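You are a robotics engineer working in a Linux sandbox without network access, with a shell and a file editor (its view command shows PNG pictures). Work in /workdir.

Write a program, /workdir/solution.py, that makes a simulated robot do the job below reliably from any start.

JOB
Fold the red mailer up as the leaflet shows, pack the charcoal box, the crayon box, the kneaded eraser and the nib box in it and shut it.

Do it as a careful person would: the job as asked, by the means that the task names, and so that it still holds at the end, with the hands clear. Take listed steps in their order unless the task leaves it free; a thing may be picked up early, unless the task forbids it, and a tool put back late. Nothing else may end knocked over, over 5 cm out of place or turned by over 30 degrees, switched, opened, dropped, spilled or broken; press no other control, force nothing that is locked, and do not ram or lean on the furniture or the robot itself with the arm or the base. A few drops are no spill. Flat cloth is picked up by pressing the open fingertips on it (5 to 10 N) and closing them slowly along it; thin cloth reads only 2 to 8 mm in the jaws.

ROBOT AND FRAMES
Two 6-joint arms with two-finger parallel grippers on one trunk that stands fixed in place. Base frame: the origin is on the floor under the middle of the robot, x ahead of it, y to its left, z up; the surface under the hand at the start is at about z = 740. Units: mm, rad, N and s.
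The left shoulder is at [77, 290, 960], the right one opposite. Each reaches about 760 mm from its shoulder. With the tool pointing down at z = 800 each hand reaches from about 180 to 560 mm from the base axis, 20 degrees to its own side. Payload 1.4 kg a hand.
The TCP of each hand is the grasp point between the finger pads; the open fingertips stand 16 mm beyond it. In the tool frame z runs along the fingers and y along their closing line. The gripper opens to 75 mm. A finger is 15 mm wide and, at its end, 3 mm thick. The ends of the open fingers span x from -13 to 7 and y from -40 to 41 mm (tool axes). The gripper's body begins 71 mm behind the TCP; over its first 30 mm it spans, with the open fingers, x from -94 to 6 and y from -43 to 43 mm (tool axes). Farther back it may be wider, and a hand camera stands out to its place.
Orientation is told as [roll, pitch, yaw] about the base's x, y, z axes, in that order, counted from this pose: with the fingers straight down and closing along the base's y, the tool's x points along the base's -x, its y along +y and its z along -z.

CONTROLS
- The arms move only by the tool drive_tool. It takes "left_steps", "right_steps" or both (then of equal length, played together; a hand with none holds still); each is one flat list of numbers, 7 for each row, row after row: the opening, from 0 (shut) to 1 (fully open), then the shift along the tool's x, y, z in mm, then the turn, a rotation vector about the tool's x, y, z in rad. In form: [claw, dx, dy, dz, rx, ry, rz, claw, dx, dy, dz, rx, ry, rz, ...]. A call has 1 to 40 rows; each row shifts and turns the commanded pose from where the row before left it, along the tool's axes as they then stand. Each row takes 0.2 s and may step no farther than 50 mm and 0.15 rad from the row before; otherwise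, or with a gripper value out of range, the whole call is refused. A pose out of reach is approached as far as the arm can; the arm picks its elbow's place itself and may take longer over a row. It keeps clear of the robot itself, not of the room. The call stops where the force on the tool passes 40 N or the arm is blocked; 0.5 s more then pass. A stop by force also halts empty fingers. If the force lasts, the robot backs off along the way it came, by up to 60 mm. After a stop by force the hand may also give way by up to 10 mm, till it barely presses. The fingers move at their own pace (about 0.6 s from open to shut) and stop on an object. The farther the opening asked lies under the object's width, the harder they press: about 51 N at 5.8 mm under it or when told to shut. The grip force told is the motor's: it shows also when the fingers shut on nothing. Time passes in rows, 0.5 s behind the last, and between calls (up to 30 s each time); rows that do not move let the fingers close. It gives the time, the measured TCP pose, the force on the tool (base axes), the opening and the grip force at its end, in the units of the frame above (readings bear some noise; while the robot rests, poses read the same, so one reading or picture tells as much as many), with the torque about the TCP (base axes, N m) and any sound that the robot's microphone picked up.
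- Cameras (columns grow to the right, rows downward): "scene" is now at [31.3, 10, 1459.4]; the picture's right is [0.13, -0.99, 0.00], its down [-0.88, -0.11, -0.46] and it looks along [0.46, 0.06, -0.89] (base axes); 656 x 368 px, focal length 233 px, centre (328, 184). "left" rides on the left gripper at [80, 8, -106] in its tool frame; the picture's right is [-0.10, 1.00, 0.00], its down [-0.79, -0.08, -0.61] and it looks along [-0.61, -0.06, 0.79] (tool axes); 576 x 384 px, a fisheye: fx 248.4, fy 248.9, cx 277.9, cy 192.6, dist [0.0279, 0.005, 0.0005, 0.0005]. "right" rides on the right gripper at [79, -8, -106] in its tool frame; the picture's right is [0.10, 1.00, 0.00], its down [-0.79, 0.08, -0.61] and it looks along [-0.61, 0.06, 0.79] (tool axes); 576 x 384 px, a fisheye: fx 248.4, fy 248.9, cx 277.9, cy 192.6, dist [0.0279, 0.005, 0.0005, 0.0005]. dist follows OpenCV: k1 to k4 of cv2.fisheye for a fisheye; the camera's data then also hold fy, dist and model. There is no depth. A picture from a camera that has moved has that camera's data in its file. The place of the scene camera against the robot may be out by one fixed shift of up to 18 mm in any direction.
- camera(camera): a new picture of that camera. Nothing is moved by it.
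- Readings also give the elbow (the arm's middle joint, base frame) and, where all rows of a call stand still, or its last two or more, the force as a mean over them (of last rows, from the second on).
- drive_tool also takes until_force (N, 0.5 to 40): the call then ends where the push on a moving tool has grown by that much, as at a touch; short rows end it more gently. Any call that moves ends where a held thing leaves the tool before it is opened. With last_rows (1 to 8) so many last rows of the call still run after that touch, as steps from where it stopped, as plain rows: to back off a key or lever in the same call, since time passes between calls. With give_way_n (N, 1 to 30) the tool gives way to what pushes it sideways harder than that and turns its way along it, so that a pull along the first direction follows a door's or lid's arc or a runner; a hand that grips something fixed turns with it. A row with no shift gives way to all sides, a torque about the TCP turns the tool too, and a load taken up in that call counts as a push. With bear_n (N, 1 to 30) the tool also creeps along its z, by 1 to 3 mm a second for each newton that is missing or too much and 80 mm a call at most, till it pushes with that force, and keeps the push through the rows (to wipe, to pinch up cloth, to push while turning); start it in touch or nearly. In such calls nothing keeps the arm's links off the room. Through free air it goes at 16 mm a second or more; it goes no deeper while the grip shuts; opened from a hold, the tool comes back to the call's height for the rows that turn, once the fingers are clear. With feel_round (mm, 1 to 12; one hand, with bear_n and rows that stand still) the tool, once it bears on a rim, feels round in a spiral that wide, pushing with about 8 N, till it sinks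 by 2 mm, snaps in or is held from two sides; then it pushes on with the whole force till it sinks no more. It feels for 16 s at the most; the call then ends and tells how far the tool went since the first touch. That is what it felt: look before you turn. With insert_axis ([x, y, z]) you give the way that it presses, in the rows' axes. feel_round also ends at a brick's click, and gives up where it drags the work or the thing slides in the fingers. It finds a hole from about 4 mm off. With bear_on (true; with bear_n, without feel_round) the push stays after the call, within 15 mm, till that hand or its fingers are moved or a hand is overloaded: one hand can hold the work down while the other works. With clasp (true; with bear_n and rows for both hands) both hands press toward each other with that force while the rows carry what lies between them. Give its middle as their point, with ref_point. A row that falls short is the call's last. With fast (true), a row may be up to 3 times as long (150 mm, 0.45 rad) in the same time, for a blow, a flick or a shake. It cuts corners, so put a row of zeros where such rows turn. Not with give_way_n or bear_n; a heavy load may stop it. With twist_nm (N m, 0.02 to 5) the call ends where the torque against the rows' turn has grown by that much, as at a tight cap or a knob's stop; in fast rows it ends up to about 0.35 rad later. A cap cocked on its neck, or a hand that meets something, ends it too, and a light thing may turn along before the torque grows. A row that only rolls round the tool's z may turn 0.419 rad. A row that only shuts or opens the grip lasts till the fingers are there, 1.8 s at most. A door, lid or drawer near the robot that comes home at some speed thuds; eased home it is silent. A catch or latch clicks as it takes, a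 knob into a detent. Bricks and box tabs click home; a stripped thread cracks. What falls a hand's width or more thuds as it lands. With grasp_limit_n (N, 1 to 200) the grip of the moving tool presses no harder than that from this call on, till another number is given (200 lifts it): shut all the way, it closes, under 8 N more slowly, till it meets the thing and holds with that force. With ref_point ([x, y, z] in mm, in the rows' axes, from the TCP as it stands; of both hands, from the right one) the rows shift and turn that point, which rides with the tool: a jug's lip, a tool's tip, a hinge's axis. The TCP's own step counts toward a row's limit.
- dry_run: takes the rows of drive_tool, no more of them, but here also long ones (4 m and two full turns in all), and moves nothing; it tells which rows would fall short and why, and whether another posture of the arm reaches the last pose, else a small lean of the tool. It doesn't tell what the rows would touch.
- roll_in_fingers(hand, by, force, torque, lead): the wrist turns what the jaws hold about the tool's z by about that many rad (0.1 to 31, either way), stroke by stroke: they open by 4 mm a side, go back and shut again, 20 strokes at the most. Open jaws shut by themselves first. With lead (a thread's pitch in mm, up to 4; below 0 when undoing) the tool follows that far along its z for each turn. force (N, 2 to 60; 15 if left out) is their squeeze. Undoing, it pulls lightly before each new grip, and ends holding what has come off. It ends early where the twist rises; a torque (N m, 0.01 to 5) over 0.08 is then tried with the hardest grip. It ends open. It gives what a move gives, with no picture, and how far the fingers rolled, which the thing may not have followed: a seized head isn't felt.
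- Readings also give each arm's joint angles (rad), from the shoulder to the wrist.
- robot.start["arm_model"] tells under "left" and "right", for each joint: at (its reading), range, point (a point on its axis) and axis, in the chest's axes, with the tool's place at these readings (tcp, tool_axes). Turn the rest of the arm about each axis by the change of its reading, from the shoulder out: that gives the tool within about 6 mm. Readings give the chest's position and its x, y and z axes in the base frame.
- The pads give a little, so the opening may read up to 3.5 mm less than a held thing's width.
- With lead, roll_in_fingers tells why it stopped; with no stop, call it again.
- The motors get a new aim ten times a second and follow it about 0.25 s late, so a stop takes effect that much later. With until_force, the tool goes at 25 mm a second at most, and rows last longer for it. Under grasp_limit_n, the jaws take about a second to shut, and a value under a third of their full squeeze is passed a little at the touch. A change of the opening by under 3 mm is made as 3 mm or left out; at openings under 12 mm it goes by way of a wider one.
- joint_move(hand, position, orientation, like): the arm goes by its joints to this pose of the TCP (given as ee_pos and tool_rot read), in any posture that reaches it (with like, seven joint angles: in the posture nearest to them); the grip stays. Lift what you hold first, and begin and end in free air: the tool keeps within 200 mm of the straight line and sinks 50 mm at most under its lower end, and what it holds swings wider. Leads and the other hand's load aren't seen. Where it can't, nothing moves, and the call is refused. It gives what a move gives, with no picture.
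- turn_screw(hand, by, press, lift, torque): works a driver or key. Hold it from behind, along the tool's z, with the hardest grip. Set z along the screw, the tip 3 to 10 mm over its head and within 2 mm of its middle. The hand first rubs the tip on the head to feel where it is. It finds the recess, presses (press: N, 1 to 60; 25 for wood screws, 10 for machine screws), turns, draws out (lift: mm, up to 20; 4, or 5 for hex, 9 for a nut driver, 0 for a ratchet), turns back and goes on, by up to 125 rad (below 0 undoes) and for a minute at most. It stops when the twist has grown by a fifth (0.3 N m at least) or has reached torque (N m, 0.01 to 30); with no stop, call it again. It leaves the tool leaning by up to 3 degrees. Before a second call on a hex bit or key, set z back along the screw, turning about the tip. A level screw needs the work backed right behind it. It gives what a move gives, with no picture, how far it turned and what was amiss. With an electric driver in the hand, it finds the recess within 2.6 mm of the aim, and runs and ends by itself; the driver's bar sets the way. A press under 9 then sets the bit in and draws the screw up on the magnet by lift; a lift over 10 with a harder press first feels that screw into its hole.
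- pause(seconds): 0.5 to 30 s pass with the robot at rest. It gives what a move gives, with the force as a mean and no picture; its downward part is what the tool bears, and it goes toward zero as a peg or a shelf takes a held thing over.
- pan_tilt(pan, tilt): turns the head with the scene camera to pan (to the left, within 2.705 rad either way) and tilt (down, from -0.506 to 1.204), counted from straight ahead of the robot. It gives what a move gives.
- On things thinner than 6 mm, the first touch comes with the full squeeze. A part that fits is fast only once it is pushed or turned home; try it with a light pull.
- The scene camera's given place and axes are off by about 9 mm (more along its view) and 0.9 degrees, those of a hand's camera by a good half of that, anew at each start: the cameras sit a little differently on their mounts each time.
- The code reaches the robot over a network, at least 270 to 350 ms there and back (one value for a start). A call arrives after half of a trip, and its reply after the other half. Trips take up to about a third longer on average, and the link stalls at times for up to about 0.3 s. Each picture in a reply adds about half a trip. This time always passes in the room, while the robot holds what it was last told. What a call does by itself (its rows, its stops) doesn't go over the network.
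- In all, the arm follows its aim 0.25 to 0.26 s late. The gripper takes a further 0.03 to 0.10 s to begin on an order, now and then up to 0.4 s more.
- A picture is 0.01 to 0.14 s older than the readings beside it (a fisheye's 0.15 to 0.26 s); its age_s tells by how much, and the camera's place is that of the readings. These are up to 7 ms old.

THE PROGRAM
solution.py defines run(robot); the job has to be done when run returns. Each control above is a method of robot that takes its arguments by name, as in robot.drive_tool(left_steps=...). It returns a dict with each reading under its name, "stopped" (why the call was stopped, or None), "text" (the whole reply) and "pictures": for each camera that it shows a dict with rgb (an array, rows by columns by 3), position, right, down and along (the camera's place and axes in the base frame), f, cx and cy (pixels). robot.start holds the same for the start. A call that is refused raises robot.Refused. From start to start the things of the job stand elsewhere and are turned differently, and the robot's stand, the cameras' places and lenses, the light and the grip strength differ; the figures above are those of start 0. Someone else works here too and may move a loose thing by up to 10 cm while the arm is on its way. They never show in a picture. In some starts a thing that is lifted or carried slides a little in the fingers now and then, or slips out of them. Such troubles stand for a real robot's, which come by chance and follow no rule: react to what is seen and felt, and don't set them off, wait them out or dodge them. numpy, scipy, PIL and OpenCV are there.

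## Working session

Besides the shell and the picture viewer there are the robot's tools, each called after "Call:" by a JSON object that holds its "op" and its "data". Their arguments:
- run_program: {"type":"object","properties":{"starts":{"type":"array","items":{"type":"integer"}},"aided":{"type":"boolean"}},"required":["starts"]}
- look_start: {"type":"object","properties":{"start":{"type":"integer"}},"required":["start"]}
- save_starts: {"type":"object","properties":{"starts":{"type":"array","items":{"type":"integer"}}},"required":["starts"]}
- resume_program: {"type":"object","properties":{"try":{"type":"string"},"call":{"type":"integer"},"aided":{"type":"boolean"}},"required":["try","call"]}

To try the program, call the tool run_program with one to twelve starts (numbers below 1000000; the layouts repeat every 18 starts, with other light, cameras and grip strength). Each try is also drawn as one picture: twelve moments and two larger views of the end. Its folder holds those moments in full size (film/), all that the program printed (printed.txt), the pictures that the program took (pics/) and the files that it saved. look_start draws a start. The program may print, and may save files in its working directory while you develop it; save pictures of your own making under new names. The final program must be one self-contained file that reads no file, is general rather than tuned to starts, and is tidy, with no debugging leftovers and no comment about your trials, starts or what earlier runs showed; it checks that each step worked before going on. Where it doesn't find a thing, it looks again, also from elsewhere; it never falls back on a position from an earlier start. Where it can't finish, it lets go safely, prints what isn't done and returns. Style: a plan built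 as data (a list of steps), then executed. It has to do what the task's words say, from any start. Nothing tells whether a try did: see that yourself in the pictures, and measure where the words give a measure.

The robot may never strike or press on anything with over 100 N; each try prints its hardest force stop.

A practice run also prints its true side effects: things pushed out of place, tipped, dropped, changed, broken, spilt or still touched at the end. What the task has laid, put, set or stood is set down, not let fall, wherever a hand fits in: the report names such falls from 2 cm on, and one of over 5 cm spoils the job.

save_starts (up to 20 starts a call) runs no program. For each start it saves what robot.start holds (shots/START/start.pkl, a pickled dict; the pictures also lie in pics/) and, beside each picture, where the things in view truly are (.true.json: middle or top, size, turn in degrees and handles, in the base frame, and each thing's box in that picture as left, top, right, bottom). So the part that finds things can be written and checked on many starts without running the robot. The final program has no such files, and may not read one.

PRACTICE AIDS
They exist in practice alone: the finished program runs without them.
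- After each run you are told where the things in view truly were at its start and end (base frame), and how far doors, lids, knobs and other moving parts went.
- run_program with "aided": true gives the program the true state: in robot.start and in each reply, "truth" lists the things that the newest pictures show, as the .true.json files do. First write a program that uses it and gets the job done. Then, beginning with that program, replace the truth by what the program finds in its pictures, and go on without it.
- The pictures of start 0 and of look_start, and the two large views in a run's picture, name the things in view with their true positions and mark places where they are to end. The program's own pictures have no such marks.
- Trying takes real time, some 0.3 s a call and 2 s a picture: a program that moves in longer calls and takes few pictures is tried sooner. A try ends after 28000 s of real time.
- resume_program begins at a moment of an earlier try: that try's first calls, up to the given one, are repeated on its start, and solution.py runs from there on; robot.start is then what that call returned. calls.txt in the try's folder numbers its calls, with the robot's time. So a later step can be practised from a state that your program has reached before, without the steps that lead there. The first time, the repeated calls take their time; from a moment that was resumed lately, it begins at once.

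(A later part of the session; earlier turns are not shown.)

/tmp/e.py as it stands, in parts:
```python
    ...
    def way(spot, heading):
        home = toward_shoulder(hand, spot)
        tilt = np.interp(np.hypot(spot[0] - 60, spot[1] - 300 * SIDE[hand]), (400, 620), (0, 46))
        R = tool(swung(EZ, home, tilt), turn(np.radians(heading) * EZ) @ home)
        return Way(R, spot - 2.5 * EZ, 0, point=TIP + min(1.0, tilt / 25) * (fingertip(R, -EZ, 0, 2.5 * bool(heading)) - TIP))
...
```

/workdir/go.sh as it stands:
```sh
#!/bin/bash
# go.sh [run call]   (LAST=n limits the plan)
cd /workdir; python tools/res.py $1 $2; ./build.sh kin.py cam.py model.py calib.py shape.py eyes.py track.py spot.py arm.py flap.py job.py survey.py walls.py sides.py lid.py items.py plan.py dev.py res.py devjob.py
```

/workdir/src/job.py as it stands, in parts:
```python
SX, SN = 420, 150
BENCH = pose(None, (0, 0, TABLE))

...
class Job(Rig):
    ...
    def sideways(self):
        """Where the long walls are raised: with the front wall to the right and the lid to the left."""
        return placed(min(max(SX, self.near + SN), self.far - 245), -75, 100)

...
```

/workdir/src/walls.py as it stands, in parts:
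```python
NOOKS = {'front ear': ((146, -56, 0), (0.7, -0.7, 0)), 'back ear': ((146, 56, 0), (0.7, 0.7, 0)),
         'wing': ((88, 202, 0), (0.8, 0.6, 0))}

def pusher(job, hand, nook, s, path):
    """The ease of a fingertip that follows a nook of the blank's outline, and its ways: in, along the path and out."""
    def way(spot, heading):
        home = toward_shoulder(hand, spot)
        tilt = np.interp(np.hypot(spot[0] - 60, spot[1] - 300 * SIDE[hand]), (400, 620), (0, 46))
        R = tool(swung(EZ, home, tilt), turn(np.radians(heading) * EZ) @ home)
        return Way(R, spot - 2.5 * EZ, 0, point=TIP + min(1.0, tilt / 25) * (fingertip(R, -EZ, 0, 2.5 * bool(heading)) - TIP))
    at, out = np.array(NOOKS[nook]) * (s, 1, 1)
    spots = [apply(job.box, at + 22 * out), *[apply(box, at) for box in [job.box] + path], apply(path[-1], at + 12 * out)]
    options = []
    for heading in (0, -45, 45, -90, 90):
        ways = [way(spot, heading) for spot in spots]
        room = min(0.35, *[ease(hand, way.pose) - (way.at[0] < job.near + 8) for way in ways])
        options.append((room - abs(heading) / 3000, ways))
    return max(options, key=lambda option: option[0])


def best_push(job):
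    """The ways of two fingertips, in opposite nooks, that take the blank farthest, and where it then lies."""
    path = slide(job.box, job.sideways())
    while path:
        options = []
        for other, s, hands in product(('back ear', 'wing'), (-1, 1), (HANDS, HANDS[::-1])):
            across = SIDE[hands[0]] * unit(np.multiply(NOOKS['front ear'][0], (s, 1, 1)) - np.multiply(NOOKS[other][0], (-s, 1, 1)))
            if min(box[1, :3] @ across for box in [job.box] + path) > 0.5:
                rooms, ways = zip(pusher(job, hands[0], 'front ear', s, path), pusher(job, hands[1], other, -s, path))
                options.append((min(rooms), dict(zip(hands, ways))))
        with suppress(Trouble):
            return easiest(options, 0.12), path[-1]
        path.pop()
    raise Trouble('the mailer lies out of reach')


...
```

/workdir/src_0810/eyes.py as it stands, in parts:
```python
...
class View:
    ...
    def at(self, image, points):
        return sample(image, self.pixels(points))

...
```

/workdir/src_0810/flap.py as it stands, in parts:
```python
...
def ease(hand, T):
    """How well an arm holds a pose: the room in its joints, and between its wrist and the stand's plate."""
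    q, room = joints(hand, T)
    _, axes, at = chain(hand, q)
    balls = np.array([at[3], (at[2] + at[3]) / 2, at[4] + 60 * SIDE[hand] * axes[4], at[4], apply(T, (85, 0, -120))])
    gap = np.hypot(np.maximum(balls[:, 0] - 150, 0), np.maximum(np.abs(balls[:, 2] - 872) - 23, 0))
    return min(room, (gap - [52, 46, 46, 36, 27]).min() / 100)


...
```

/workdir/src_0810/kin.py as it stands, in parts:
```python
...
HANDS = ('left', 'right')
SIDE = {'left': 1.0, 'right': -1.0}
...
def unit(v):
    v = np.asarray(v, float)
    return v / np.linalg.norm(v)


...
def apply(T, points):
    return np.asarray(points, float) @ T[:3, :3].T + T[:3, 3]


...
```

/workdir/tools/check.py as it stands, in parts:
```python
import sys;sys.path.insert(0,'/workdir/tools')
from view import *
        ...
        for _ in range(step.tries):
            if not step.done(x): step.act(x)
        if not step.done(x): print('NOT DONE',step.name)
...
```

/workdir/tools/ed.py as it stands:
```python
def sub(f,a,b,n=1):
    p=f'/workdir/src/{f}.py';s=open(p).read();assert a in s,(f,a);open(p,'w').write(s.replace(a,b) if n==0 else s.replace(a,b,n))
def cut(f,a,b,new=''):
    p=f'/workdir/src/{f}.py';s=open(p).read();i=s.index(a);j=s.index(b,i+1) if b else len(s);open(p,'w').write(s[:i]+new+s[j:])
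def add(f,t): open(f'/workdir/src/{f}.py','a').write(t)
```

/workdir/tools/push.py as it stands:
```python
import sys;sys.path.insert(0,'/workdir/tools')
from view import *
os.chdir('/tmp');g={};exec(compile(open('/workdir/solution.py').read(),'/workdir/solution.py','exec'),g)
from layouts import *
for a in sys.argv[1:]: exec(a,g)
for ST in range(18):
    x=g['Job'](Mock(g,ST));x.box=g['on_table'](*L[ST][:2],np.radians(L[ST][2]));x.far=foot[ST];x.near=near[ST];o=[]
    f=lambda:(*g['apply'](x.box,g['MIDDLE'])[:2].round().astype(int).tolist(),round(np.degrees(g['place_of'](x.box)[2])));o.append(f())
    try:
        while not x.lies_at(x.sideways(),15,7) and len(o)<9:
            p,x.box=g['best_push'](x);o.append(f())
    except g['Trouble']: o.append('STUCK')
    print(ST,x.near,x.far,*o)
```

```bash
cd /workdir && python - <<'EOF'
import sys;sys.path.insert(0,'/workdir/tools')
from ed import *
sub('walls',"+ path) > 0.5:","+ path) > 0.4:")
sub('job',"max(SX, self.near + SN)","max(430.0, self.near + 150)")
sub('job',"SX, SN = 420, 150\n","")
EOF
./go.sh; python tools/push.py | grep -E "STUCK|\).*\).*\)"; for i in $(seq 0 17); do echo $i; done | xargs -P2 -I{} sh -c 'LAST=9 python tools/check.py {} 2>&1 | grep -v " card \| LID \|park:\|stand_aside" | sed "s/^/{}: /"'
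```

```text
3 191 655 (381, -101, -129) (410, -75, -49) (410, -75, 10)
4 332 780 (463, -104, 139) (482, -75, 53) (482, -75, 10)
5 293 705 (509, 5, -107) (443, -75, -19) (443, -75, 10)
8 233 620 (376, 54, 111) (375, -75, 17) STUCK
13 245 680 (415, -44, -172) (421, -57, 158) (430, -75, 47) (430, -75, 10)
1: 32 pry_front:1205/pry:1160/play:742 ['right'] arms 0 m5 m4 stand 87 cam low 30 f+2 room 0.68 far -246
1: 33 pry_front:1205/pry:1165/play:742 ['right'] arms 0 m5 m4 stand 96 cam low 24 f+2 room 0.67 far -259
1: 37 pry_tuck:1209/pry:1160/play:742 ['left'] arms 14 m5 f+4 stand 49 cam low 26 f-2 room 0.38 far -270
1: 38 pry_tuck:1209/pry:1165/play:742 ['left'] arms 11 m5 f+4 stand 88 cam low 18 f-2 room 0.38 far -267
1: ok 59 calls 186 s
0: 40 pry_front:1205/pry:1160/play:742 ['right'] arms 10 cyl m5 stand 55 cam low 30 f+2 room 0.79 far -196
0: 41 pry_front:1205/pry:1165/play:742 ['right'] arms 8 cyl m5 stand 67 cam low 24 f+2 room 0.79 far -209
0: 45 pry_tuck:1209/pry:1160/play:742 ['left'] arms 9 m5 f+4 stand 46 cam low 30 f-2 room 0.29 far -196
0: 46 pry_tuck:1209/pry:1165/play:742 ['left'] arms 6 m5 f+4 stand 83 cam low 22 f-2 room 0.29 far -193
0: ok 67 calls 204 s
2: 24 pry_front:1205/pry:1160/play:742 ['right'] arms 2 m5 m4 stand 99 upper low 30 f+2 room 0.58 far -203
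2: 25 pry_front:1205/pry:1165/play:742 ['right'] arms 0 m5 m4 stand 99 upper low 24 f+2 room 0.57 far -216
2: 29 pry_tuck:1209/pry:1160/play:742 ['left'] arms 19 m5 f+4 stand 46 cam low 26 f-2 room 0.38 far -262
2: 30 pry_tuck:1209/pry:1165/play:742 ['left'] arms 13 m5 f+4 stand 82 cam low 18 f-2 room 0.37 far -259
2: ok 51 calls 168 s
3: 20 push_round:1145/play:742 ['left', 'right'] arms 82 m5 upper stand 13 body low 34 f-2 room 0.31 far -56
3: 21 push_round:1140/play:742 ['left', 'right'] arms 81 m5 upper stand 13 body low 48 f-2 room 0.31 far -65
3: 27 pry_front:1205/pry:1160/play:742 ['right'] arms 0 m5 m4 stand 69 cam low 30 f+2 room 0.75 far -196
3: 28 pry_front:1205/pry:1165/play:742 ['right'] arms 0 m5 m4 stand 79 cam low 24 f+2 room 0.74 far -209
3: 32 pry_tuck:1209/pry:1160/play:742 ['left'] arms 13 m5 f+4 stand 59 cam low 26 f-2 room 0.37 far -186
3: 33 pry_tuck:1209/pry:1165/play:742 ['left'] arms 10 m5 f+4 stand 99 upper low 18 f-2 room 0.36 far -183
3: ok 54 calls 182 s
4: 24 pry_tuck:1209/pry:1160/play:742 ['left'] arms 20 m5 f+4 stand 62 cam low 26 f-2 room 0.31 far -308
4: 25 pry_tuck:1209/pry:1165/play:742 ['left'] arms 13 m5 f+4 stand 99 upper low 18 f-2 room 0.30 far -305
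4: ok 46 calls 159 s
5: 35 pry_front:1205/pry:1160/play:742 ['right'] arms 0 m5 m4 stand 99 upper low 30 f+2 room 0.63 far -213
5: 36 pry_front:1205/pry:1165/play:742 ['right'] arms 0 m5 m4 stand 99 upper low 24 f+2 room 0.62 far -226
5: 40 pry_tuck:1209/pry:1160/play:742 ['left'] arms 15 m5 f+4 stand 58 cam low 26 f-2 room 0.35 far -237
5: 41 pry_tuck:1209/pry:1165/play:742 ['left'] arms 11 m5 f+4 stand 99 upper low 18 f-2 room 0.34 far -234
5: ok 62 calls 195 s
6: 16 pry_front:1205/pry:1160/play:742 ['right'] arms 0 body m5 stand 99 upper low 30 f+2 room 0.59 far -196
6: 17 pry_front:1205/pry:1165/play:742 ['right'] arms 0 block m5 stand 99 upper low 24 f+2 room 0.58 far -209
6: 21 pry_tuck:1209/pry:1160/play:742 ['left'] arms 15 m5 f+4 stand 67 cam low 26 f-2 room 0.31 far -220
6: 22 pry_tuck:1209/pry:1165/play:742 ['left'] arms 12 m5 f+4 stand 99 upper low 18 f-2 room 0.30 far -217
6: ok 43 calls 146 s
8: call 14 the mailer lies out of reach slide the mailer round {'left': array([ 0.66,  0.82,  1.38,  0.39,  1.61, -0.79]), 'right': array([ 0.53,  0.14,  2.38,  0.61,  1.57, -0.66])} ['push_round:1139']
7: 24 pry_front:1205/pry:1160/play:742 ['right'] arms 0 cyl m5 stand 87 cam low 30 f+2 room 0.68 far -231
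7: 25 pry_front:1205/pry:1165/play:742 ['right'] arms 0 cyl m5 stand 96 cam low 24 f+2 room 0.67 far -244
7: 29 pry_tuck:1209/pry:1160/play:742 ['left'] arms 14 m5 f+4 stand 49 cam low 26 f-2 room 0.38 far -255
7: 30 pry_tuck:1209/pry:1165/play:742 ['left'] arms 11 m5 f+4 stand 88 cam low 18 f-2 room 0.38 far -252
7: ok 51 calls 166 s
9: 32 pry_front:1205/pry:1160/play:742 ['right'] arms 9 body m5 stand 99 upper low 26 f+2 room 0.71 far -268
9: 33 pry_front:1205/pry:1165/play:742 ['right'] arms 5 m5 m5 stand 99 upper low 20 f+2 room 0.70 far -282
9: 37 pry_tuck:1209/pry:1160/play:742 ['left'] arms 18 m5 f+4 stand 84 cam low 26 f-2 room 0.23 far -301
9: 38 pry_tuck:1209/pry:1165/play:742 ['left'] arms 14 m5 f+4 stand 99 upper low 18 f-2 room 0.22 far -298
9: ok 59 calls 187 s
10: 24 pry_front:1205/pry:1160/play:742 ['right'] arms 0 m5 m4 stand 91 cam low 30 f+2 room 0.67 far -227
10: 25 pry_front:1205/pry:1165/play:742 ['right'] arms 0 m5 m4 stand 99 upper low 24 f+2 room 0.66 far -240
10: 29 pry_tuck:1209/pry:1160/play:742 ['left'] arms 14 m5 f+4 stand 52 cam low 26 f-2 room 0.37 far -251
10: 30 pry_tuck:1209/pry:1165/play:742 ['left'] arms 11 m5 f+4 stand 92 cam low 18 f-2 room 0.36 far -248
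10: ok 51 calls 162 s
11: 40 pry_front:1205/pry:1160/play:742 ['right'] arms 0 m5 fore stand 87 cam low 30 f+2 room 0.68 far -251
11: 41 pry_front:1205/pry:1165/play:742 ['right'] arms 0 m5 m4 stand 96 cam low 24 f+2 room 0.67 far -264
11: 45 pry_tuck:1209/pry:1160/play:742 ['left'] arms 14 m5 f+4 stand 49 cam low 26 f-2 room 0.38 far -275
11: 46 pry_tuck:1209/pry:1165/play:742 ['left'] arms 11 m5 f+4 stand 88 cam low 18 f-2 room 0.38 far -272
11: ok 67 calls 208 s
12: 40 pry_front:1205/pry:1160/play:742 ['right'] arms 0 m5 m4 stand 87 cam low 30 f+2 room 0.68 far -201
12: 41 pry_front:1205/pry:1165/play:742 ['right'] arms 0 m5 m4 stand 96 cam low 24 f+2 room 0.67 far -214
12: 45 pry_tuck:1209/pry:1160/play:742 ['left'] arms 14 m5 f+4 stand 49 cam low 26 f-2 room 0.38 far -225
12: 46 pry_tuck:1209/pry:1165/play:742 ['left'] arms 11 m5 f+4 stand 88 cam low 18 f-2 room 0.38 far -222
12: ok 67 calls 211 s
14: 35 push_round:1141/play:742 ['left', 'right'] arms 99 upper upper stand 90 cam low 18 body room 0.18 far -7
14: 46 pry_tuck:1209/pry:1160/play:742 ['left'] arms 14 m5 f+4 stand 49 cam low 26 f-2 room 0.38 far -225
14: 47 pry_tuck:1209/pry:1165/play:742 ['left'] arms 11 m5 f+4 stand 88 cam low 18 f-2 room 0.38 far -222
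14: ok 68 calls 213 s
13: 43 pry_tuck:1209/pry:1160/play:742 ['left'] arms 14 m5 f+4 stand 49 cam low 26 f-2 room 0.38 far -225
13: 44 pry_tuck:1209/pry:1165/play:742 ['left'] arms 11 m5 f+4 stand 88 cam low 18 f-2 room 0.38 far -222
13: ok 65 calls 212 s
15: 29 pry_tuck:1209/pry:1160/play:742 ['left'] arms 8 m5 f+3 stand 41 cam low 30 f-2 room 0.33 far -162
15: 30 pry_tuck:1209/pry:1165/play:742 ['left'] arms 6 m5 f+4 stand 78 cam low 22 f-2 room 0.33 far -159
15: 33 raise_back:1227/play:742 ['left'] arms 99 upper upper stand 19 cam low 29 body room 0.35 far -178
15: 52 turn_round:1280/carry:1266/pinch:1195/play:742 ['left'] arms 0 f-3 f-1 stand 22 cam low 63 f-2 room 0.41 far -214
15: 53 turn_round:1280/carry:1266/pinch:1196/play:742 ['left'] arms 0 f-3 f-0 stand 24 cam low 45 f-2 room 0.44 far -276
15: 54 turn_round:1280/carry:1270/play:742 ['left'] arms 0 m5 body stand 47 cam low 54 f-2 room 0.42 far -243
15: 55 turn_round:1281/let_go:1188/play:742 ['left'] arms 0 m5 cam stand 37 cyl low 41 f-2 room 0.81 far -254
15: 56 turn_round:1281/let_go:1189/play:742 ['left'] arms 0 block cam stand 40 cyl low 57 f-2 room 0.92 far -268
15: ok 56 calls 180 s
16: 40 pry_front:1205/pry:1160/play:742 ['right'] arms 0 m5 m4 stand 83 cam low 30 f+2 room 0.70 far -196
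16: 41 pry_front:1205/pry:1165/play:742 ['right'] arms 0 m5 m4 stand 92 cam low 24 f+2 room 0.69 far -209
16: 45 pry_tuck:1209/pry:1160/play:742 ['left'] arms 14 m5 f+4 stand 46 cam low 26 f-2 room 0.40 far -220
16: 46 pry_tuck:1209/pry:1165/play:742 ['left'] arms 10 m5 f+4 stand 83 cam low 18 f-2 room 0.39 far -217
16: ok 67 calls 211 s
17: 18 push_round:1140/play:742 ['left', 'right'] arms 99 upper upper stand 99 upper low 34 f-2 room 0.33 far 8
17: 19 push_round:1141/play:742 ['left', 'right'] arms 99 upper upper stand 99 upper low 23 f-2 room 0.34 far 9
17: 25 pry_front:1205/pry:1160/play:742 ['right'] arms 0 m5 m4 stand 69 cam low 30 f+2 room 0.75 far -196
17: 26 pry_front:1205/pry:1165/play:742 ['right'] arms 0 m5 m4 stand 79 cam low 24 f+2 room 0.74 far -209
17: 30 pry_tuck:1209/pry:1160/play:742 ['left'] arms 13 m5 f+4 stand 59 cam low 26 f-2 room 0.37 far -186
17: 31 pry_tuck:1209/pry:1165/play:742 ['left'] arms 10 m5 f+4 stand 99 upper low 18 f-2 room 0.36 far -183
17: ok 52 calls 170 s
```

```bash
cd /workdir && python - <<'EOF'
import sys;sys.path.insert(0,'/workdir/tools')
from ed import *
cut('walls','NOOKS =','def pusher','''BY_FRONT_EAR, THUMB_CUT = [(146, -56, 0), (0.7, -0.7, 0)], [(0, -93, 0), (0, -1, 0)]
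BY_BACK_EAR, BY_WING = [(-146, 56, 0), (-0.7, 0.7, 0)], [(-88, 202, 0), (-0.8, 0.6, 0)]
OPPOSITE_NOOKS = [(np.array(pair) * (s, 1, 1), trust) for s in (-1, 1) for *pair, trust in (
    (BY_FRONT_EAR, BY_BACK_EAR, 0.4), (BY_FRONT_EAR, BY_WING, 0.4), (THUMB_CUT, BY_WING, 0.15))]


''')
sub('walls',"def pusher(job, hand, nook, s, path)","def pusher(job, hand, at, out, path)")
sub('walls',"    at, out = np.array(NOOKS[nook]) * (s, 1, 1)\n","")
sub('walls',"(way.at[0] < job.near + 8)","(not job.near + 5 < way.at[0] < job.far - 12)")
cut('walls',"        for other, s, hands in","        with suppress","""        for (nooks, trust), hands in product(OPPOSITE_NOOKS, (HANDS, HANDS[::-1])):
            across = SIDE[hands[0]] * unit(nooks[0, 0] - nooks[1, 0])
            if min(box[1, :3] @ across for box in [job.box] + path) > 0.5:
                rooms, ways = zip(*[pusher(job, hand, *nook, path) for hand, nook in zip(hands, nooks)])
                options.append((min(trust, *rooms), dict(zip(hands, ways))))
""")
EOF
sed -i 's/if not step.done(x): step.act(x)$/if not step.done(x): step.act(x);x.look()/' tools/check.py
./go.sh; python tools/push.py | grep -E "STUCK|\).*\).*\)"; for i in $(seq 0 17); do echo $i; done | xargs -P2 -I{} sh -c 'LAST=9 python tools/check.py {} 2>&1 | grep -v " card \| LID \|park:\|stand_aside" | sed "s/^/{}: /"' | cut -c1-170
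```

```text
3 191 655 (381, -101, -129) (410, -75, -12) (410, -75, 10)
4 332 780 (463, -104, 139) (482, -75, 53) (482, -75, 10)
5 293 705 (509, 5, -107) (443, -75, -12) (443, -75, 10)
13 245 680 (415, -44, -172) (430, -75, 106) (430, -75, 10)
17 269 655 (498, 128, -80) (410, -75, -25) (410, -75, 10)
1: ok 66 calls 213 s
0: ok 74 calls 231 s
2: ok 58 calls 194 s
3: 19 push_round:1141/play:742 ['left', 'right'] arms 99 upper upper stand 4 body low 43 f-2 room 0.34 far -94
3: 20 push_round:1142/play:742 ['left', 'right'] arms 76 m5 fore stand 11 body low 32 f-2 room 0.34 far -72
3: ok 62 calls 208 s
4: ok 54 calls 189 s
5: ok 70 calls 223 s
6: ok 50 calls 172 s
7: ok 58 calls 194 s
8: 23 pry_tuck:1210/pry:1158/play:742 ['left'] arms 99 upper upper stand 15 cam low 33 f+2 room 0.79 far -208
8: 24 pry_tuck:1210/pry:1159/play:742 ['left'] arms 99 upper upper stand 18 cam low 36 f+2 room 0.80 far -210
8: ok 57 calls 194 s
9: ok 66 calls 212 s
10: ok 58 calls 187 s
11: ok 74 calls 233 s
12: ok 74 calls 235 s
13: ok 70 calls 232 s
14: 36 push_round:1142/play:742 ['left', 'right'] arms 99 upper upper stand 90 cam low 18 body room 0.18 far -7
14: ok 75 calls 237 s
15: 37 raise_back:1228/play:742 ['left'] arms 99 upper upper stand 18 cam low 29 body room 0.35 far -172
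15: ok 64 calls 208 s
16: ok 74 calls 235 s
17: ok 62 calls 204 s
```

```bash
cd /workdir && python - <<'EOF'
import sys;sys.path.insert(0,'/workdir/tools')
from ed import *
sub('flap',"at[4], apply(T, (85, 0, -120))])","at[4],\n                      *apply(T, [(85, 0, -120), (-70, 0, -85)])])")
sub('flap',"[52, 46, 46, 36, 27]","[52, 46, 46, 36, 27, 46]")
EOF
./go.sh; for i in 3 15; do LAST=99 python tools/check.py $i 2>&1 | grep -v " card \| LID \|park:\|stand_aside" | cut -c1-170|tail -12; done
```

```text
63 fold_ear:1337/hold_front:1304/carry:1268/pinch:1197/play:742 ['left'] arms 99 upper upper stand 16 cyl low 56 f-2 room 0.43 far -227
64 fold_ear:1337/hold_front:1304/carry:1268/pinch:1198/play:742 ['left'] arms 99 upper upper stand 11 cyl low 37 f-2 room 0.61 far -327
78 fold_ear:1337/hold_front:1300/release_front:1318/play:742 ['left'] arms 99 upper upper stand 31 body low 87 f-2 room 0.04 far -349
ok 223 calls 756 s
37 raise_back:1229/play:742 ['left'] arms 99 upper upper stand 18 cam low 29 body room 0.35 far -172
80 fold_ear:1337/hold_front:1300/release_front:1318/play:742 ['left'] arms 99 upper upper stand 23 body low 87 f-2 room 0.01 far -304
81 fold_ear:1337/hold_front:1300/release_front:1319/home:938/play:742 ['left'] arms 99 upper upper stand 33 body low 117 f-2 room 0.07 far -172
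107 fold_side:1433/press_home:1403/play:742 ['left'] arms 65 body f-4 stand 13 cam low 84 f-2 room 0.65 far -187
128 fold_side:1433/press_home:1403/play:742 ['right'] arms 65 f-4 body stand 13 cam low 84 f-2 room 0.65 far -187
212 shut:1515/hold_side:1508/play:742 ['left'] arms 99 upper upper stand 12 cam low 77 f+2 room 0.50 far -185
ok 225 calls 756 s
```

Call:
{"op": "run_program", "data": {"starts": [1,3,4,8,11,13], "aided": true}}

```text
start 1: the program ran to its end; ended at 1078 s after 446 calls; force stops 0; side effects: none; picture: runs/077_start1/film.png
truly, at the start (base frame, mm): red mailer middle [377.0, 3.0, 741.0], turned -87.0 degrees; charcoal box middle [542.0, 316.0, 748.0], turned -117.0 degrees; red mailer inside top [381.0, 3.0, 743.0], turned -87.0 degrees; crayon box middle [357.0, -305.0, 748.0], turned -44.0 degrees; kneaded eraser middle [378.0, 283.0, 748.0], turned 107.0 degrees; nib box middle [585.0, -254.0, 748.0], turned 97.0 degrees; red mailer right front ear middle [306.0, -118.0, 741.0], turned to -0.0 degrees (shut 90.0, open 0.0); red mailer left front ear middle [295.0, 117.0, 741.0], turned to -0.0 degrees (shut 90.0, open 0.0); red mailer left wall top middle [370.0, 158.0, 741.0], turned to -0.0 degrees (shut 90.0, open 0.0); red mailer left inner wall middle [368.0, 187.0, 741.0], turned to 0.0 degrees (shut 90.0, open 0.0); red mailer left outer wall middle [371.0, 128.0, 741.0], turned to -0.0 degrees (shut 90.0, open 0.0); red mailer right outer wall middle [383.0, -122.0, 741.0], turned to -0.0 degrees (shut 90.0, open 0.0); red mailer right wall top middle [384.0, -152.0, 741.0], turned to -0.0 degrees (shut 90.0, open 0.0); red mailer right inner wall middle [386.0, -180.0, 741.0], turned to 0.0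 degrees (shut 90.0, open 0.0); red mailer front wall middle [299.0, -1.0, 741.0], turned to 0.0 degrees (shut 90.0, open 0.0); red mailer left back ear middle [448.0, 124.0, 741.0], turned to 0.0 degrees (shut 90.0, open 0.0)
truly, at the end (base frame, mm): red mailer right wall top middle [398.0, -105.0, 794.0], turned to 93.1 degrees (shut 90.0, open 0.0); red mailer right outer wall middle [398.0, -109.0, 768.0], turned to 89.5 degrees (shut 90.0, open 0.0); red mailer left wall top middle [410.0, 85.0, 794.0], turned to 93.6 degrees (shut 90.0, open 0.0); red mailer right inner wall middle [398.0, -102.0, 768.0], turned to 86.1 degrees (shut 90.0, open 0.0); red mailer right lid wing middle [399.0, -97.0, 773.0], turned to 89.5 degrees (shut 90.0, open 0.0); red mailer left outer wall middle [411.0, 88.0, 768.0], turned to 89.5 degrees (shut 90.0, open 0.0); red mailer left inner wall middle [410.0, 81.0, 768.0], turned to 85.6 degrees (shut 90.0, open 0.0); red mailer left lid wing middle [410.0, 75.0, 773.0], turned to 94.2 degrees (shut 90.0, open 0.0); red mailer lid middle [405.0, -10.0, 792.0], turned to 91.3 degrees (shut 90.0, open 0.0); red mailer front wall middle [353.0, -7.0, 768.0], turned to 89.3 degrees (shut 90.0, open 0.0); red mailer tuck flap middle [356.0, -7.0, 767.0], turned to 88.2 degrees (shut 90.0, open 0.0); red mailer back wall middle [455.0, -14.0, 768.0], turned to 91.2 degrees (shut 90.0, open 0.0); straight arm middle [489.0, -621.0, 747.0], turned -84.0 degrees; bent leg middle [359.0, -683.0, 751.0], turned -95.0 degrees
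truly, parts that move: red mailer right front ear turns from 90 (shut) to 0 (open) degrees: -0 at the start, -0 to 150.5 on the way, 89.4 at the end; red mailer left front ear turns from 90 (shut) to 0 (open) degrees: -0 at the start, -0 to 151.6 on the way, 89.4 at the end; red mailer left wall top turns from 90 (shut) to 0 (open) degrees: -0 at the start, -0.1 to 95 on the way, 93.6 at the end; red mailer left inner wall turns from 90 (shut) to 0 (open) degrees: 0 at the start, 0 to 110.8 on the way, 85.6 at the end; red mailer left outer wall turns from 90 (shut) to 0 (open) degrees: -0 at the start, -0 to 90.5 on the way, 89.5 at the end; red mailer right outer wall turns from 90 (shut) to 0 (open) degrees: -0 at the start, -0 to 90.5 on the way, 89.5 at the end; red mailer right wall top turns from 90 (shut) to 0 (open) degrees: -0 at the start, -0.1 to 98 on the way, 93.1 at the end; red mailer right inner wall turns from 90 (shut) to 0 (open) degrees: 0 at the start, 0 to 110.8 on the way, 86.1 at the end

start 3: the program ran to its end; ended at 483 s after 176 calls; force stops 1, the hardest at 40 N; side effects: none; picture: runs/077_start3/film.png
truly, at the start (base frame, mm): red mailer middle [354.0, -79.0, 741.0], turned -129.0 degrees; charcoal box middle [334.0, 308.0, 748.0], turned 150.0 degrees; red mailer inside top [358.0, -82.0, 743.0], turned -129.0 degrees; crayon box middle [348.0, -361.0, 748.0], turned 146.0 degrees; kneaded eraser middle [543.0, 112.0, 748.0], turned -139.0 degrees; nib box middle [482.0, -359.0, 748.0], turned 24.0 degrees; red mailer right back ear middle [341.0, -219.0, 741.0], turned to 0.0 degrees (shut 90.0, open 0.0); red mailer right wall top middle [258.0, -200.0, 741.0], turned to -0.0 degrees (shut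 90.0, open 0.0); red mailer right outer wall middle [277.0, -177.0, 741.0], turned to -0.0 degrees (shut 90.0, open 0.0); red mailer right inner wall middle [240.0, -223.0, 741.0], turned to -0.0 degrees (shut 90.0, open 0.0); red mailer right lid wing middle [410.0, -259.0, 741.0], turned to 0.0 degrees (shut 90.0, open 0.0); red mailer right front ear middle [221.0, -123.0, 741.0], turned to -0.0 degrees (shut 90.0, open 0.0); red mailer back wall middle [416.0, -128.0, 741.0], turned to -0.0 degrees (shut 90.0, open 0.0); red mailer lid middle [475.0, -175.0, 741.0], turned to -0.0 degrees (shut 90.0, open 0.0); red mailer front wall middle [294.0, -31.0, 741.0], turned to 0.0 degrees (shut 90.0, open 0.0); red mailer left front ear middle [368.0, 60.0, 741.0], turned to -0.0 degrees (shut 90.0, open 0.0)
truly, at the end (base frame, mm): red mailer middle [429.0, -116.0, 741.0], turned 6.0 degrees; charcoal box middle [334.0, 308.0, 748.0], turned 150.0 degrees; red mailer inside top [428.0, -112.0, 743.0], turned 6.0 degrees; crayon box middle [374.0, -383.0, 748.0], turned -179.0 degrees; kneaded eraser middle [531.0, 219.0, 748.0], turned -30.0 degrees; nib box middle [482.0, -359.0, 748.0], turned 24.0 degrees; red mailer left front ear middle [320.0, -203.0, 749.0], turned to 0.0 degrees (shut 90.0, open 0.0); red mailer front wall middle [436.0, -192.0, 749.0], turned to 16.4 degrees (shut 90.0, open 0.0); red mailer left outer wall middle [304.0, -129.0, 742.0], turned to 0.3 degrees (shut 90.0, open 0.0); red mailer left wall top middle [275.0, -132.0, 742.0], turned to 0.0 degrees (shut 90.0, open 0.0); red mailer left inner wall middle [246.0, -135.0, 742.0], turned to 0.0 degrees (shut 90.0, open 0.0); red mailer tuck flap middle [414.0, 23.0, 867.0], turned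 to 19.0 degrees (shut 90.0, open 0.0); red mailer right front ear middle [553.0, -179.0, 749.0], turned to 0.0 degrees (shut 90.0, open 0.0); red mailer left back ear middle [304.0, -52.0, 746.0], turned to 0.0 degrees (shut 90.0, open 0.0); red mailer left lid wing middle [311.0, -6.0, 798.0], turned to 0.1 degrees (shut 90.0, open 0.0); red mailer back wall middle [421.0, -38.0, 746.0], turned to 9.3 degrees (shut 90.0, open 0.0)
truly, parts that move: red mailer right back ear turns from 90 (shut) to 0 (open) degrees: 0 at the start, 0 to 0 on the way, 0 at the end; red mailer right wall top turns from 90 (shut) to 0 (open) degrees: -0 at the start, -0 to 0.2 on the way, 0.1 at the end; red mailer right outer wall turns from 90 (shut) to 0 (open) degrees: -0 at the start, -0 to 0.8 on the way, 0.7 at the end; red mailer right inner wall turns from 90 (shut) to 0 (open) degrees: -0 at the start, -0 to 0.1 on the way, 0.1 at the end; red mailer right lid wing turns from 90 (shut) to 0 (open) degrees: 0 at the start, 0 to 0.1 on the way, 0.1 at the end; red mailer right front ear turns from 90 (shut) to 0 (open) degrees: -0 at the start, -0 to -0 on the way, 0 at the end; red mailer back wall turns from 90 (shut) to 0 (open) degrees: -0 at the start, -0 to 17.8 on the way, 9.3 at the end; red mailer lid turns from 90 (shut) to 0 (open) degrees: -0 at the start, -0 to 119.3 on the way, 60.2 at the end

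start 4: the program ran to its end; ended at 716 s after 287 calls; force stops 0; side effects: none; picture: runs/077_start4/film.png
truly, at the start (base frame, mm): red mailer middle [486.0, -78.0, 741.0], turned 139.0 degrees; charcoal box middle [588.0, 147.0, 748.0], turned -32.0 degrees; red mailer inside top [484.0, -81.0, 743.0], turned 139.0 degrees; crayon box middle [408.0, -434.0, 748.0], turned -154.0 degrees; kneaded eraser middle [657.0, 52.0, 748.0], turned -87.0 degrees; nib box middle [548.0, -340.0, 748.0], turned 42.0 degrees; red mailer tuck flap middle [339.0, -250.0, 741.0], turned to -0.0 degrees (shut 90.0, open 0.0); red mailer lid middle [386.0, -195.0, 741.0], turned to -0.0 degrees (shut 90.0, open 0.0); red mailer right lid wing middle [305.0, -127.0, 741.0], turned to 0.0 degrees (shut 90.0, open 0.0); red mailer left lid wing middle [466.0, -265.0, 741.0], turned to 0.0 degrees (shut 90.0, open 0.0); red mailer back wall middle [436.0, -137.0, 741.0], turned to -0.0 degrees (shut 90.0, open 0.0); red mailer right back ear middle [347.0, -60.0, 741.0], turned to 0.0 degrees (shut 90.0, open 0.0); red mailer left back ear middle [526.0, -212.0, 741.0], turned to 0.0 degrees (shut 90.0, open 0.0); red mailer right outer wall middle [391.0, 4.0, 741.0], turned to -0.0 degrees (shut 90.0, open 0.0); red mailer right wall top middle [369.0, 23.0, 741.0], turned to -0.0 degrees (shut 90.0, open 0.0); red mailer left outer wall middle [581.0, -159.0, 741.0], turned to -0.0 degrees (shut 90.0, open 0.0)
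truly, at the end (base frame, mm): red mailer middle [517.0, -114.0, 741.0], turned 13.0 degrees; charcoal box middle [599.0, 231.0, 748.0], turned 2.0 degrees; red mailer inside top [516.0, -110.0, 743.0], turned 13.0 degrees; crayon box middle [408.0, -434.0, 748.0], turned -154.0 degrees; kneaded eraser middle [567.0, 296.0, 748.0], turned -29.0 degrees; nib box middle [543.0, -355.0, 748.0], turned 30.0 degrees; red mailer left front ear middle [420.0, -214.0, 747.0], turned to 0.0 degrees (shut 90.0, open 0.0); red mailer left inner wall middle [338.0, -155.0, 743.0], turned to 0.1 degrees (shut 90.0, open 0.0); red mailer left wall top middle [366.0, -149.0, 742.0], turned to 0.2 degrees (shut 90.0, open 0.0); red mailer left outer wall middle [395.0, -142.0, 742.0], turned to 0.7 degrees (shut 90.0, open 0.0); red mailer left lid wing middle [394.0, -54.0, 811.0], turned to -1.4 degrees (shut 90.0, open 0.0); red mailer front wall middle [534.0, -189.0, 748.0], turned to 13.4 degrees (shut 90.0, open 0.0); red mailer left back ear middle [386.0, -68.0, 751.0], turned to 0.1 degrees (shut 90.0, open 0.0); red mailer tuck flap middle [499.0, -38.0, 880.0], turned to -33.8 degrees (shut 90.0, open 0.0); red mailer lid middle [497.0, -30.0, 810.0], turned to 83.8 degrees (shut 90.0, open 0.0); red mailer back wall middle [499.0, -40.0, 752.0], turned to 23.4 degrees (shut 90.0, open 0.0)
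truly, parts that move: red mailer tuck flap turns from 90 (shut) to 0 (open) degrees: -0 at the start, -61.5 to 41.6 on the way, -33.8 at the end; red mailer lid turns from 90 (shut) to 0 (open) degrees: -0 at the start, -0 to 141.8 on the way, 83.8 at the end; red mailer right lid wing turns from 90 (shut) to 0 (open) degrees: 0 at the start, -14.6 to 0.1 on the way, -1.4 at the end; red mailer left lid wing turns from 90 (shut) to 0 (open) degrees: 0 at the start, -14.5 to 0.2 on the way, -1.4 at the end; red mailer back wall turns from 90 (shut) to 0 (open) degrees: -0 at the start, -0.1 to 53.1 on the way, 23.4 at the end; red mailer right back ear turns from 90 (shut) to 0 (open) degrees: 0 at the start, 0 to 0.1 on the way, 0.1 at the end; red mailer left back ear turns from 90 (shut) to 0 (open) degrees: 0 at the start, 0 to 0.1 on the way, 0.1 at the end; red mailer right outer wall turns from 90 (shut) to 0 (open) degrees: -0 at the start, -0 to 0.5 on the way, 0.4 at the end

start 8: the program ran to its end; ended at 505 s after 171 calls; force stops 0; side effects: none; picture: runs/077_start8/film.png
truly, at the start (base frame, mm): red mailer middle [409.0, 67.0, 741.0], turned 111.0 degrees; charcoal box middle [368.0, 353.0, 748.0], turned 37.0 degrees; red mailer inside top [405.0, 65.0, 743.0], turned 111.0 degrees; crayon box middle [407.0, -269.0, 748.0], turned 60.0 degrees; kneaded eraser middle [481.0, 293.0, 748.0], turned 76.0 degrees; nib box middle [485.0, -312.0, 748.0], turned -100.0 degrees; red mailer left lid wing middle [302.0, -88.0, 741.0], turned to 0.0 degrees (shut 90.0, open 0.0); red mailer right inner wall middle [343.0, 239.0, 741.0], turned to 0.0 degrees (shut 90.0, open 0.0); red mailer right wall top middle [353.0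, 211.0, 741.0], turned to 0.0 degrees (shut 90.0, open 0.0); red mailer right outer wall middle [364.0, 184.0, 741.0], turned to -0.0 degrees (shut 90.0, open 0.0); red mailer left back ear middle [379.0, -70.0, 741.0], turned to 0.0 degrees (shut 90.0, open 0.0); red mailer right back ear middle [295.0, 149.0, 741.0], turned to 0.0 degrees (shut 90.0, open 0.0); red mailer right front ear middle [438.0, 204.0, 741.0], turned to -0.0 degrees (shut 90.0, open 0.0); red mailer lid middle [264.0, 12.0, 741.0], turned to -0.0 degrees (shut 90.0, open 0.0); red mailer left outer wall middle [453.0, -50.0, 741.0], turned to -0.0 degrees (shut 90.0, open 0.0); red mailer left wall top middle [464.0, -78.0, 741.0], turned to -0.0 degrees (shut 90.0, open 0.0)
truly, at the end (base frame, mm): red mailer middle [395.0, -106.0, 741.0], turned 12.0 degrees; charcoal box middle [368.0, 353.0, 748.0], turned 37.0 degrees; red mailer inside top [394.0, -102.0, 743.0], turned 12.0 degrees; crayon box middle [400.0, -376.0, 748.0], turned 0.0 degrees; kneaded eraser middle [481.0, 293.0, 748.0], turned 76.0 degrees; nib box middle [485.0, -312.0, 748.0], turned -100.0 degrees; red mailer left front ear middle [296.0, -204.0, 749.0], turned to -0.0 degrees (shut 90.0, open 0.0); red mailer front wall middle [411.0, -181.0, 749.0], turned to 16.7 degrees (shut 90.0, open 0.0); red mailer left outer wall middle [273.0, -131.0, 742.0], turned to 0.5 degrees (shut 90.0, open 0.0); red mailer left wall top middle [243.0, -137.0, 742.0], turned to -0.1 degrees (shut 90.0, open 0.0); red mailer tuck flap middle [380.0, -33.0, 879.0], turned to -35.2 degrees (shut 90.0, open 0.0); red mailer left inner wall middle [215.0, -143.0, 742.0], turned to -0.0 degrees (shut 90.0, open 0.0); red mailer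 right front ear middle [525.0, -155.0, 749.0], turned to 0.1 degrees (shut 90.0, open 0.0); red mailer left lid wing middle [274.0, -43.0, 811.0], turned to -8.4 degrees (shut 90.0, open 0.0); red mailer lid middle [378.0, -23.0, 809.0], turned to 85.9 degrees (shut 90.0, open 0.0); red mailer left back ear middle [265.0, -57.0, 751.0], turned to 0.0 degrees (shut 90.0, open 0.0)
truly, parts that move: red mailer left lid wing turns from 90 (shut) to 0 (open) degrees: 0 at the start, -19.5 to 0.1 on the way, -8.4 at the end; red mailer right inner wall turns from 90 (shut) to 0 (open) degrees: 0 at the start, 0 to 0 on the way, 0 at the end; red mailer right wall top turns from 90 (shut) to 0 (open) degrees: 0 at the start, 0 to 0.3 on the way, 0.3 at the end; red mailer right outer wall turns from 90 (shut) to 0 (open) degrees: -0 at the start, -0 to 0.7 on the way, 0.7 at the end; red mailer left back ear turns from 90 (shut) to 0 (open) degrees: 0 at the start, 0 to 0 on the way, 0 at the end; red mailer right back ear turns from 90 (shut) to 0 (open) degrees: 0 at the start, 0 to 0.2 on the way, 0 at the end; red mailer right front ear turns from 90 (shut) to 0 (open) degrees: -0 at the start, -0 to 0.1 on the way, 0.1 at the end; red mailer lid turns from 90 (shut) to 0 (open) degrees: -0 at the start, -0 to 143.3 on the way, 85.9 at the end

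start 11: the program ran to its end; ended at 657 s after 226 calls; force stops 0; side effects: none; picture: runs/077_start11/film.png
truly, at the start (base frame, mm): red mailer middle [428.0, -80.0, 741.0], turned -77.0 degrees; charcoal box middle [513.0, 135.0, 748.0], turned 9.0 degrees; red mailer inside top [432.0, -79.0, 743.0], turned -77.0 degrees; crayon box middle [339.0, -297.0, 748.0], turned 67.0 degrees; kneaded eraser middle [397.0, 182.0, 748.0], turned 20.0 degrees; nib box middle [619.0, -235.0, 748.0], turned -18.0 degrees; bent leg middle [359.0, -733.0, 751.0], turned -95.0 degrees; red mailer right front ear middle [379.0, -211.0, 741.0], turned to -0.0 degrees (shut 90.0, open 0.0); straight arm middle [489.0, -671.0, 747.0], turned -84.0 degrees; red mailer right inner wall middle [469.0, -259.0, 741.0], turned to 0.0 degrees (shut 90.0, open 0.0); red mailer right wall top middle [462.0, -231.0, 741.0], turned to -0.0 degrees (shut 90.0, open 0.0); red mailer left inner wall middle [387.0, 99.0, 741.0], turned to 0.0 degrees (shut 90.0, open 0.0); red mailer right outer wall middle [456.0, -202.0, 741.0], turned to -0.0 degrees (shut 90.0, open 0.0); red mailer left wall top middle [394.0, 71.0, 741.0], turned to -0.0 degrees (shut 90.0, open 0.0)
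truly, at the end (base frame, mm): red mailer middle [468.0, -99.0, 741.0], turned 5.0 degrees; charcoal box middle [544.0, 224.0, 748.0], turned 0.0 degrees; red mailer inside top [468.0, -95.0, 743.0], turned 5.0 degrees; crayon box middle [381.0, -379.0, 748.0], turned 0.0 degrees; kneaded eraser middle [402.0, 303.0, 748.0], turned 0.0 degrees; nib box middle [623.0, -276.0, 748.0], turned 30.0 degrees; red mailer left front ear middle [358.0, -185.0, 748.0], turned to -0.0 degrees (shut 90.0, open 0.0); red mailer front wall middle [475.0, -175.0, 749.0], turned to 16.0 degrees (shut 90.0, open 0.0); red mailer left outer wall middle [344.0, -110.0, 742.0], turned to 0.0 degrees (shut 90.0, open 0.0); red mailer left wall top middle [314.0, -113.0, 742.0], turned to 0.2 degrees (shut 90.0, open 0.0); red mailer left inner wall middle [285.0, -116.0, 742.0], turned to 0.2 degrees (shut 90.0, open 0.0); red mailer left lid wing middle [355.0, -23.0, 812.0], turned to -11.8 degrees (shut 90.0, open 0.0); red mailer tuck flap middle [462.0, -27.0, 879.0], turned to -36.1 degrees (shut 90.0, open 0.0); red mailer left back ear middle [345.0, -35.0, 752.0], turned to 0.0 degrees (shut 90.0, open 0.0); red mailer lid middle [461.0, -17.0, 810.0], turned to 86.4 degrees (shut 90.0, open 0.0); red mailer right front ear middle [592.0, -164.0, 748.0], turned to 0.1 degrees (shut 90.0, open 0.0)
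truly, parts that move: red mailer right front ear turns from 90 (shut) to 0 (open) degrees: -0 at the start, -0 to 0.1 on the way, 0.1 at the end; red mailer right inner wall turns from 90 (shut) to 0 (open) degrees: 0 at the start, 0 to 0 on the way, 0 at the end; red mailer right wall top turns from 90 (shut) to 0 (open) degrees: -0 at the start, -0 to 0.3 on the way, 0.3 at the end; red mailer left inner wall turns from 90 (shut) to 0 (open) degrees: 0 at the start, 0 to 0.2 on the way, 0.2 at the end; red mailer right outer wall turns from 90 (shut) to 0 (open) degrees: -0 at the start, -0 to 0.8 on the way, 0.8 at the end; red mailer left wall top turns from 90 (shut) to 0 (open) degrees: -0 at the start, -0 to 0.3 on the way, 0.2 at the end; red mailer front wall turns from 90 (shut) to 0 (open) degrees: 0 at the start, 0 to 40.4 on the way, 16 at the end; red mailer right back ear turns from 90 (shut) to 0 (open) degrees: 0 at the start, 0 to 0 on the way, 0 at the end

start 13: the program ran to its end; ended at 451 s after 176 calls; force stops 5, the hardest at 40 N; side effects: none; picture: runs/077_start13/film.png
truly, at the start (base frame, mm): red mailer middle [410.0, -9.0, 741.0], turned -172.0 degrees; charcoal box middle [511.0, 220.0, 748.0], turned -67.0 degrees; red mailer inside top [411.0, -13.0, 743.0], turned -172.0 degrees; crayon box middle [605.0, -222.0, 748.0], turned 176.0 degrees; kneaded eraser middle [362.0, 239.0, 748.0], turned -34.0 degrees; nib box middle [453.0, -325.0, 748.0], turned -81.0 degrees; red mailer right back ear middle [305.0, -102.0, 741.0], turned to 0.0 degrees (shut 90.0, open 0.0); red mailer right lid wing middle [327.0, -178.0, 741.0], turned to 0.0 degrees (shut 90.0, open 0.0); red mailer right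 outer wall middle [286.0, -27.0, 741.0], turned to -0.0 degrees (shut 90.0, open 0.0); red mailer right wall top middle [257.0, -31.0, 741.0], turned to -0.0 degrees (shut 90.0, open 0.0); red mailer front wall middle [399.0, 68.0, 741.0], turned to 0.0 degrees (shut 90.0, open 0.0); red mailer right inner wall middle [228.0, -35.0, 741.0], turned to -0.0 degrees (shut 90.0, open 0.0); red mailer back wall middle [421.0, -87.0, 741.0], turned to -0.0 degrees (shut 90.0, open 0.0); red mailer lid middle [432.0, -162.0, 741.0], turned to -0.0 degrees (shut 90.0, open 0.0); red mailer right front ear middle [283.0, 50.0, 741.0], turned to -0.0 degrees (shut 90.0, open 0.0); red mailer tuck flap middle [442.0, -234.0, 741.0], turned to -0.0 degrees (shut 90.0, open 0.0)
truly, at the end (base frame, mm): red mailer middle [361.0, -64.0, 744.0], turned 48.0 degrees; charcoal box middle [511.0, 220.0, 748.0], turned -67.0 degrees; red mailer inside top [358.0, -61.0, 746.0], turned 48.0 degrees; crayon box middle [599.0, -280.0, 748.0], turned -150.0 degrees; kneaded eraser middle [381.0, 305.0, 748.0], turned 2.0 degrees; nib box middle [463.0, -358.0, 748.0], turned 31.0 degrees; red mailer left front ear middle [340.0, -202.0, 742.0], turned to 0.5 degrees (shut 90.0, open 0.0); red mailer left inner wall middle [238.0, -201.0, 746.0], turned to 0.5 degrees (shut 90.0, open 0.0); red mailer left wall top middle [258.0, -179.0, 745.0], turned to 0.8 degrees (shut 90.0, open 0.0); red mailer left outer wall middle [278.0, -157.0, 744.0], turned to 0.7 degrees (shut 90.0, open 0.0); red mailer right lid wing middle [317.0, 119.0, 743.0], turned to 1.4 degrees (shut 90.0, open 0.0); red mailer front wall middle [419.0, -116.0, 742.0], turned to 1.2 degrees (shut 90.0, open 0.0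); red mailer left back ear middle [226.0, -100.0, 745.0], turned to -0.0 degrees (shut 90.0, open 0.0); red mailer right back ear middle [382.0, 74.0, 749.0], turned to 10.8 degrees (shut 90.0, open 0.0); red mailer tuck flap middle [192.0, 88.0, 742.0], turned to 0.2 degrees (shut 90.0, open 0.0); red mailer right inner wall middle [484.0, 72.0, 754.0], turned to -0.9 degrees (shut 90.0, open 0.0)
truly, parts that move: red mailer right back ear turns from 90 (shut) to 0 (open) degrees: 0 at the start, 0 to 11.9 on the way, 10.8 at the end; red mailer right lid wing turns from 90 (shut) to 0 (open) degrees: 0 at the start, 0 to 1.4 on the way, 1.4 at the end; red mailer right outer wall turns from 90 (shut) to 0 (open) degrees: -0 at the start, -0 to 7.7 on the way, 7 at the end; red mailer right wall top turns from 90 (shut) to 0 (open) degrees: -0 at the start, -1.4 to 0.1 on the way, -0.8 at the end; red mailer front wall turns from 90 (shut) to 0 (open) degrees: 0 at the start, -0.1 to 1.7 on the way, 1.2 at the end; red mailer right inner wall turns from 90 (shut) to 0 (open) degrees: -0 at the start, -1.4 to -0 on the way, -0.9 at the end; red mailer back wall turns from 90 (shut) to 0 (open) degrees: -0 at the start, -4.9 to -0 on the way, -4.4 at the end; red mailer lid turns from 90 (shut) to 0 (open) degrees: -0 at the start, -0 to 2.3 on the way, 2.3 at the end
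```

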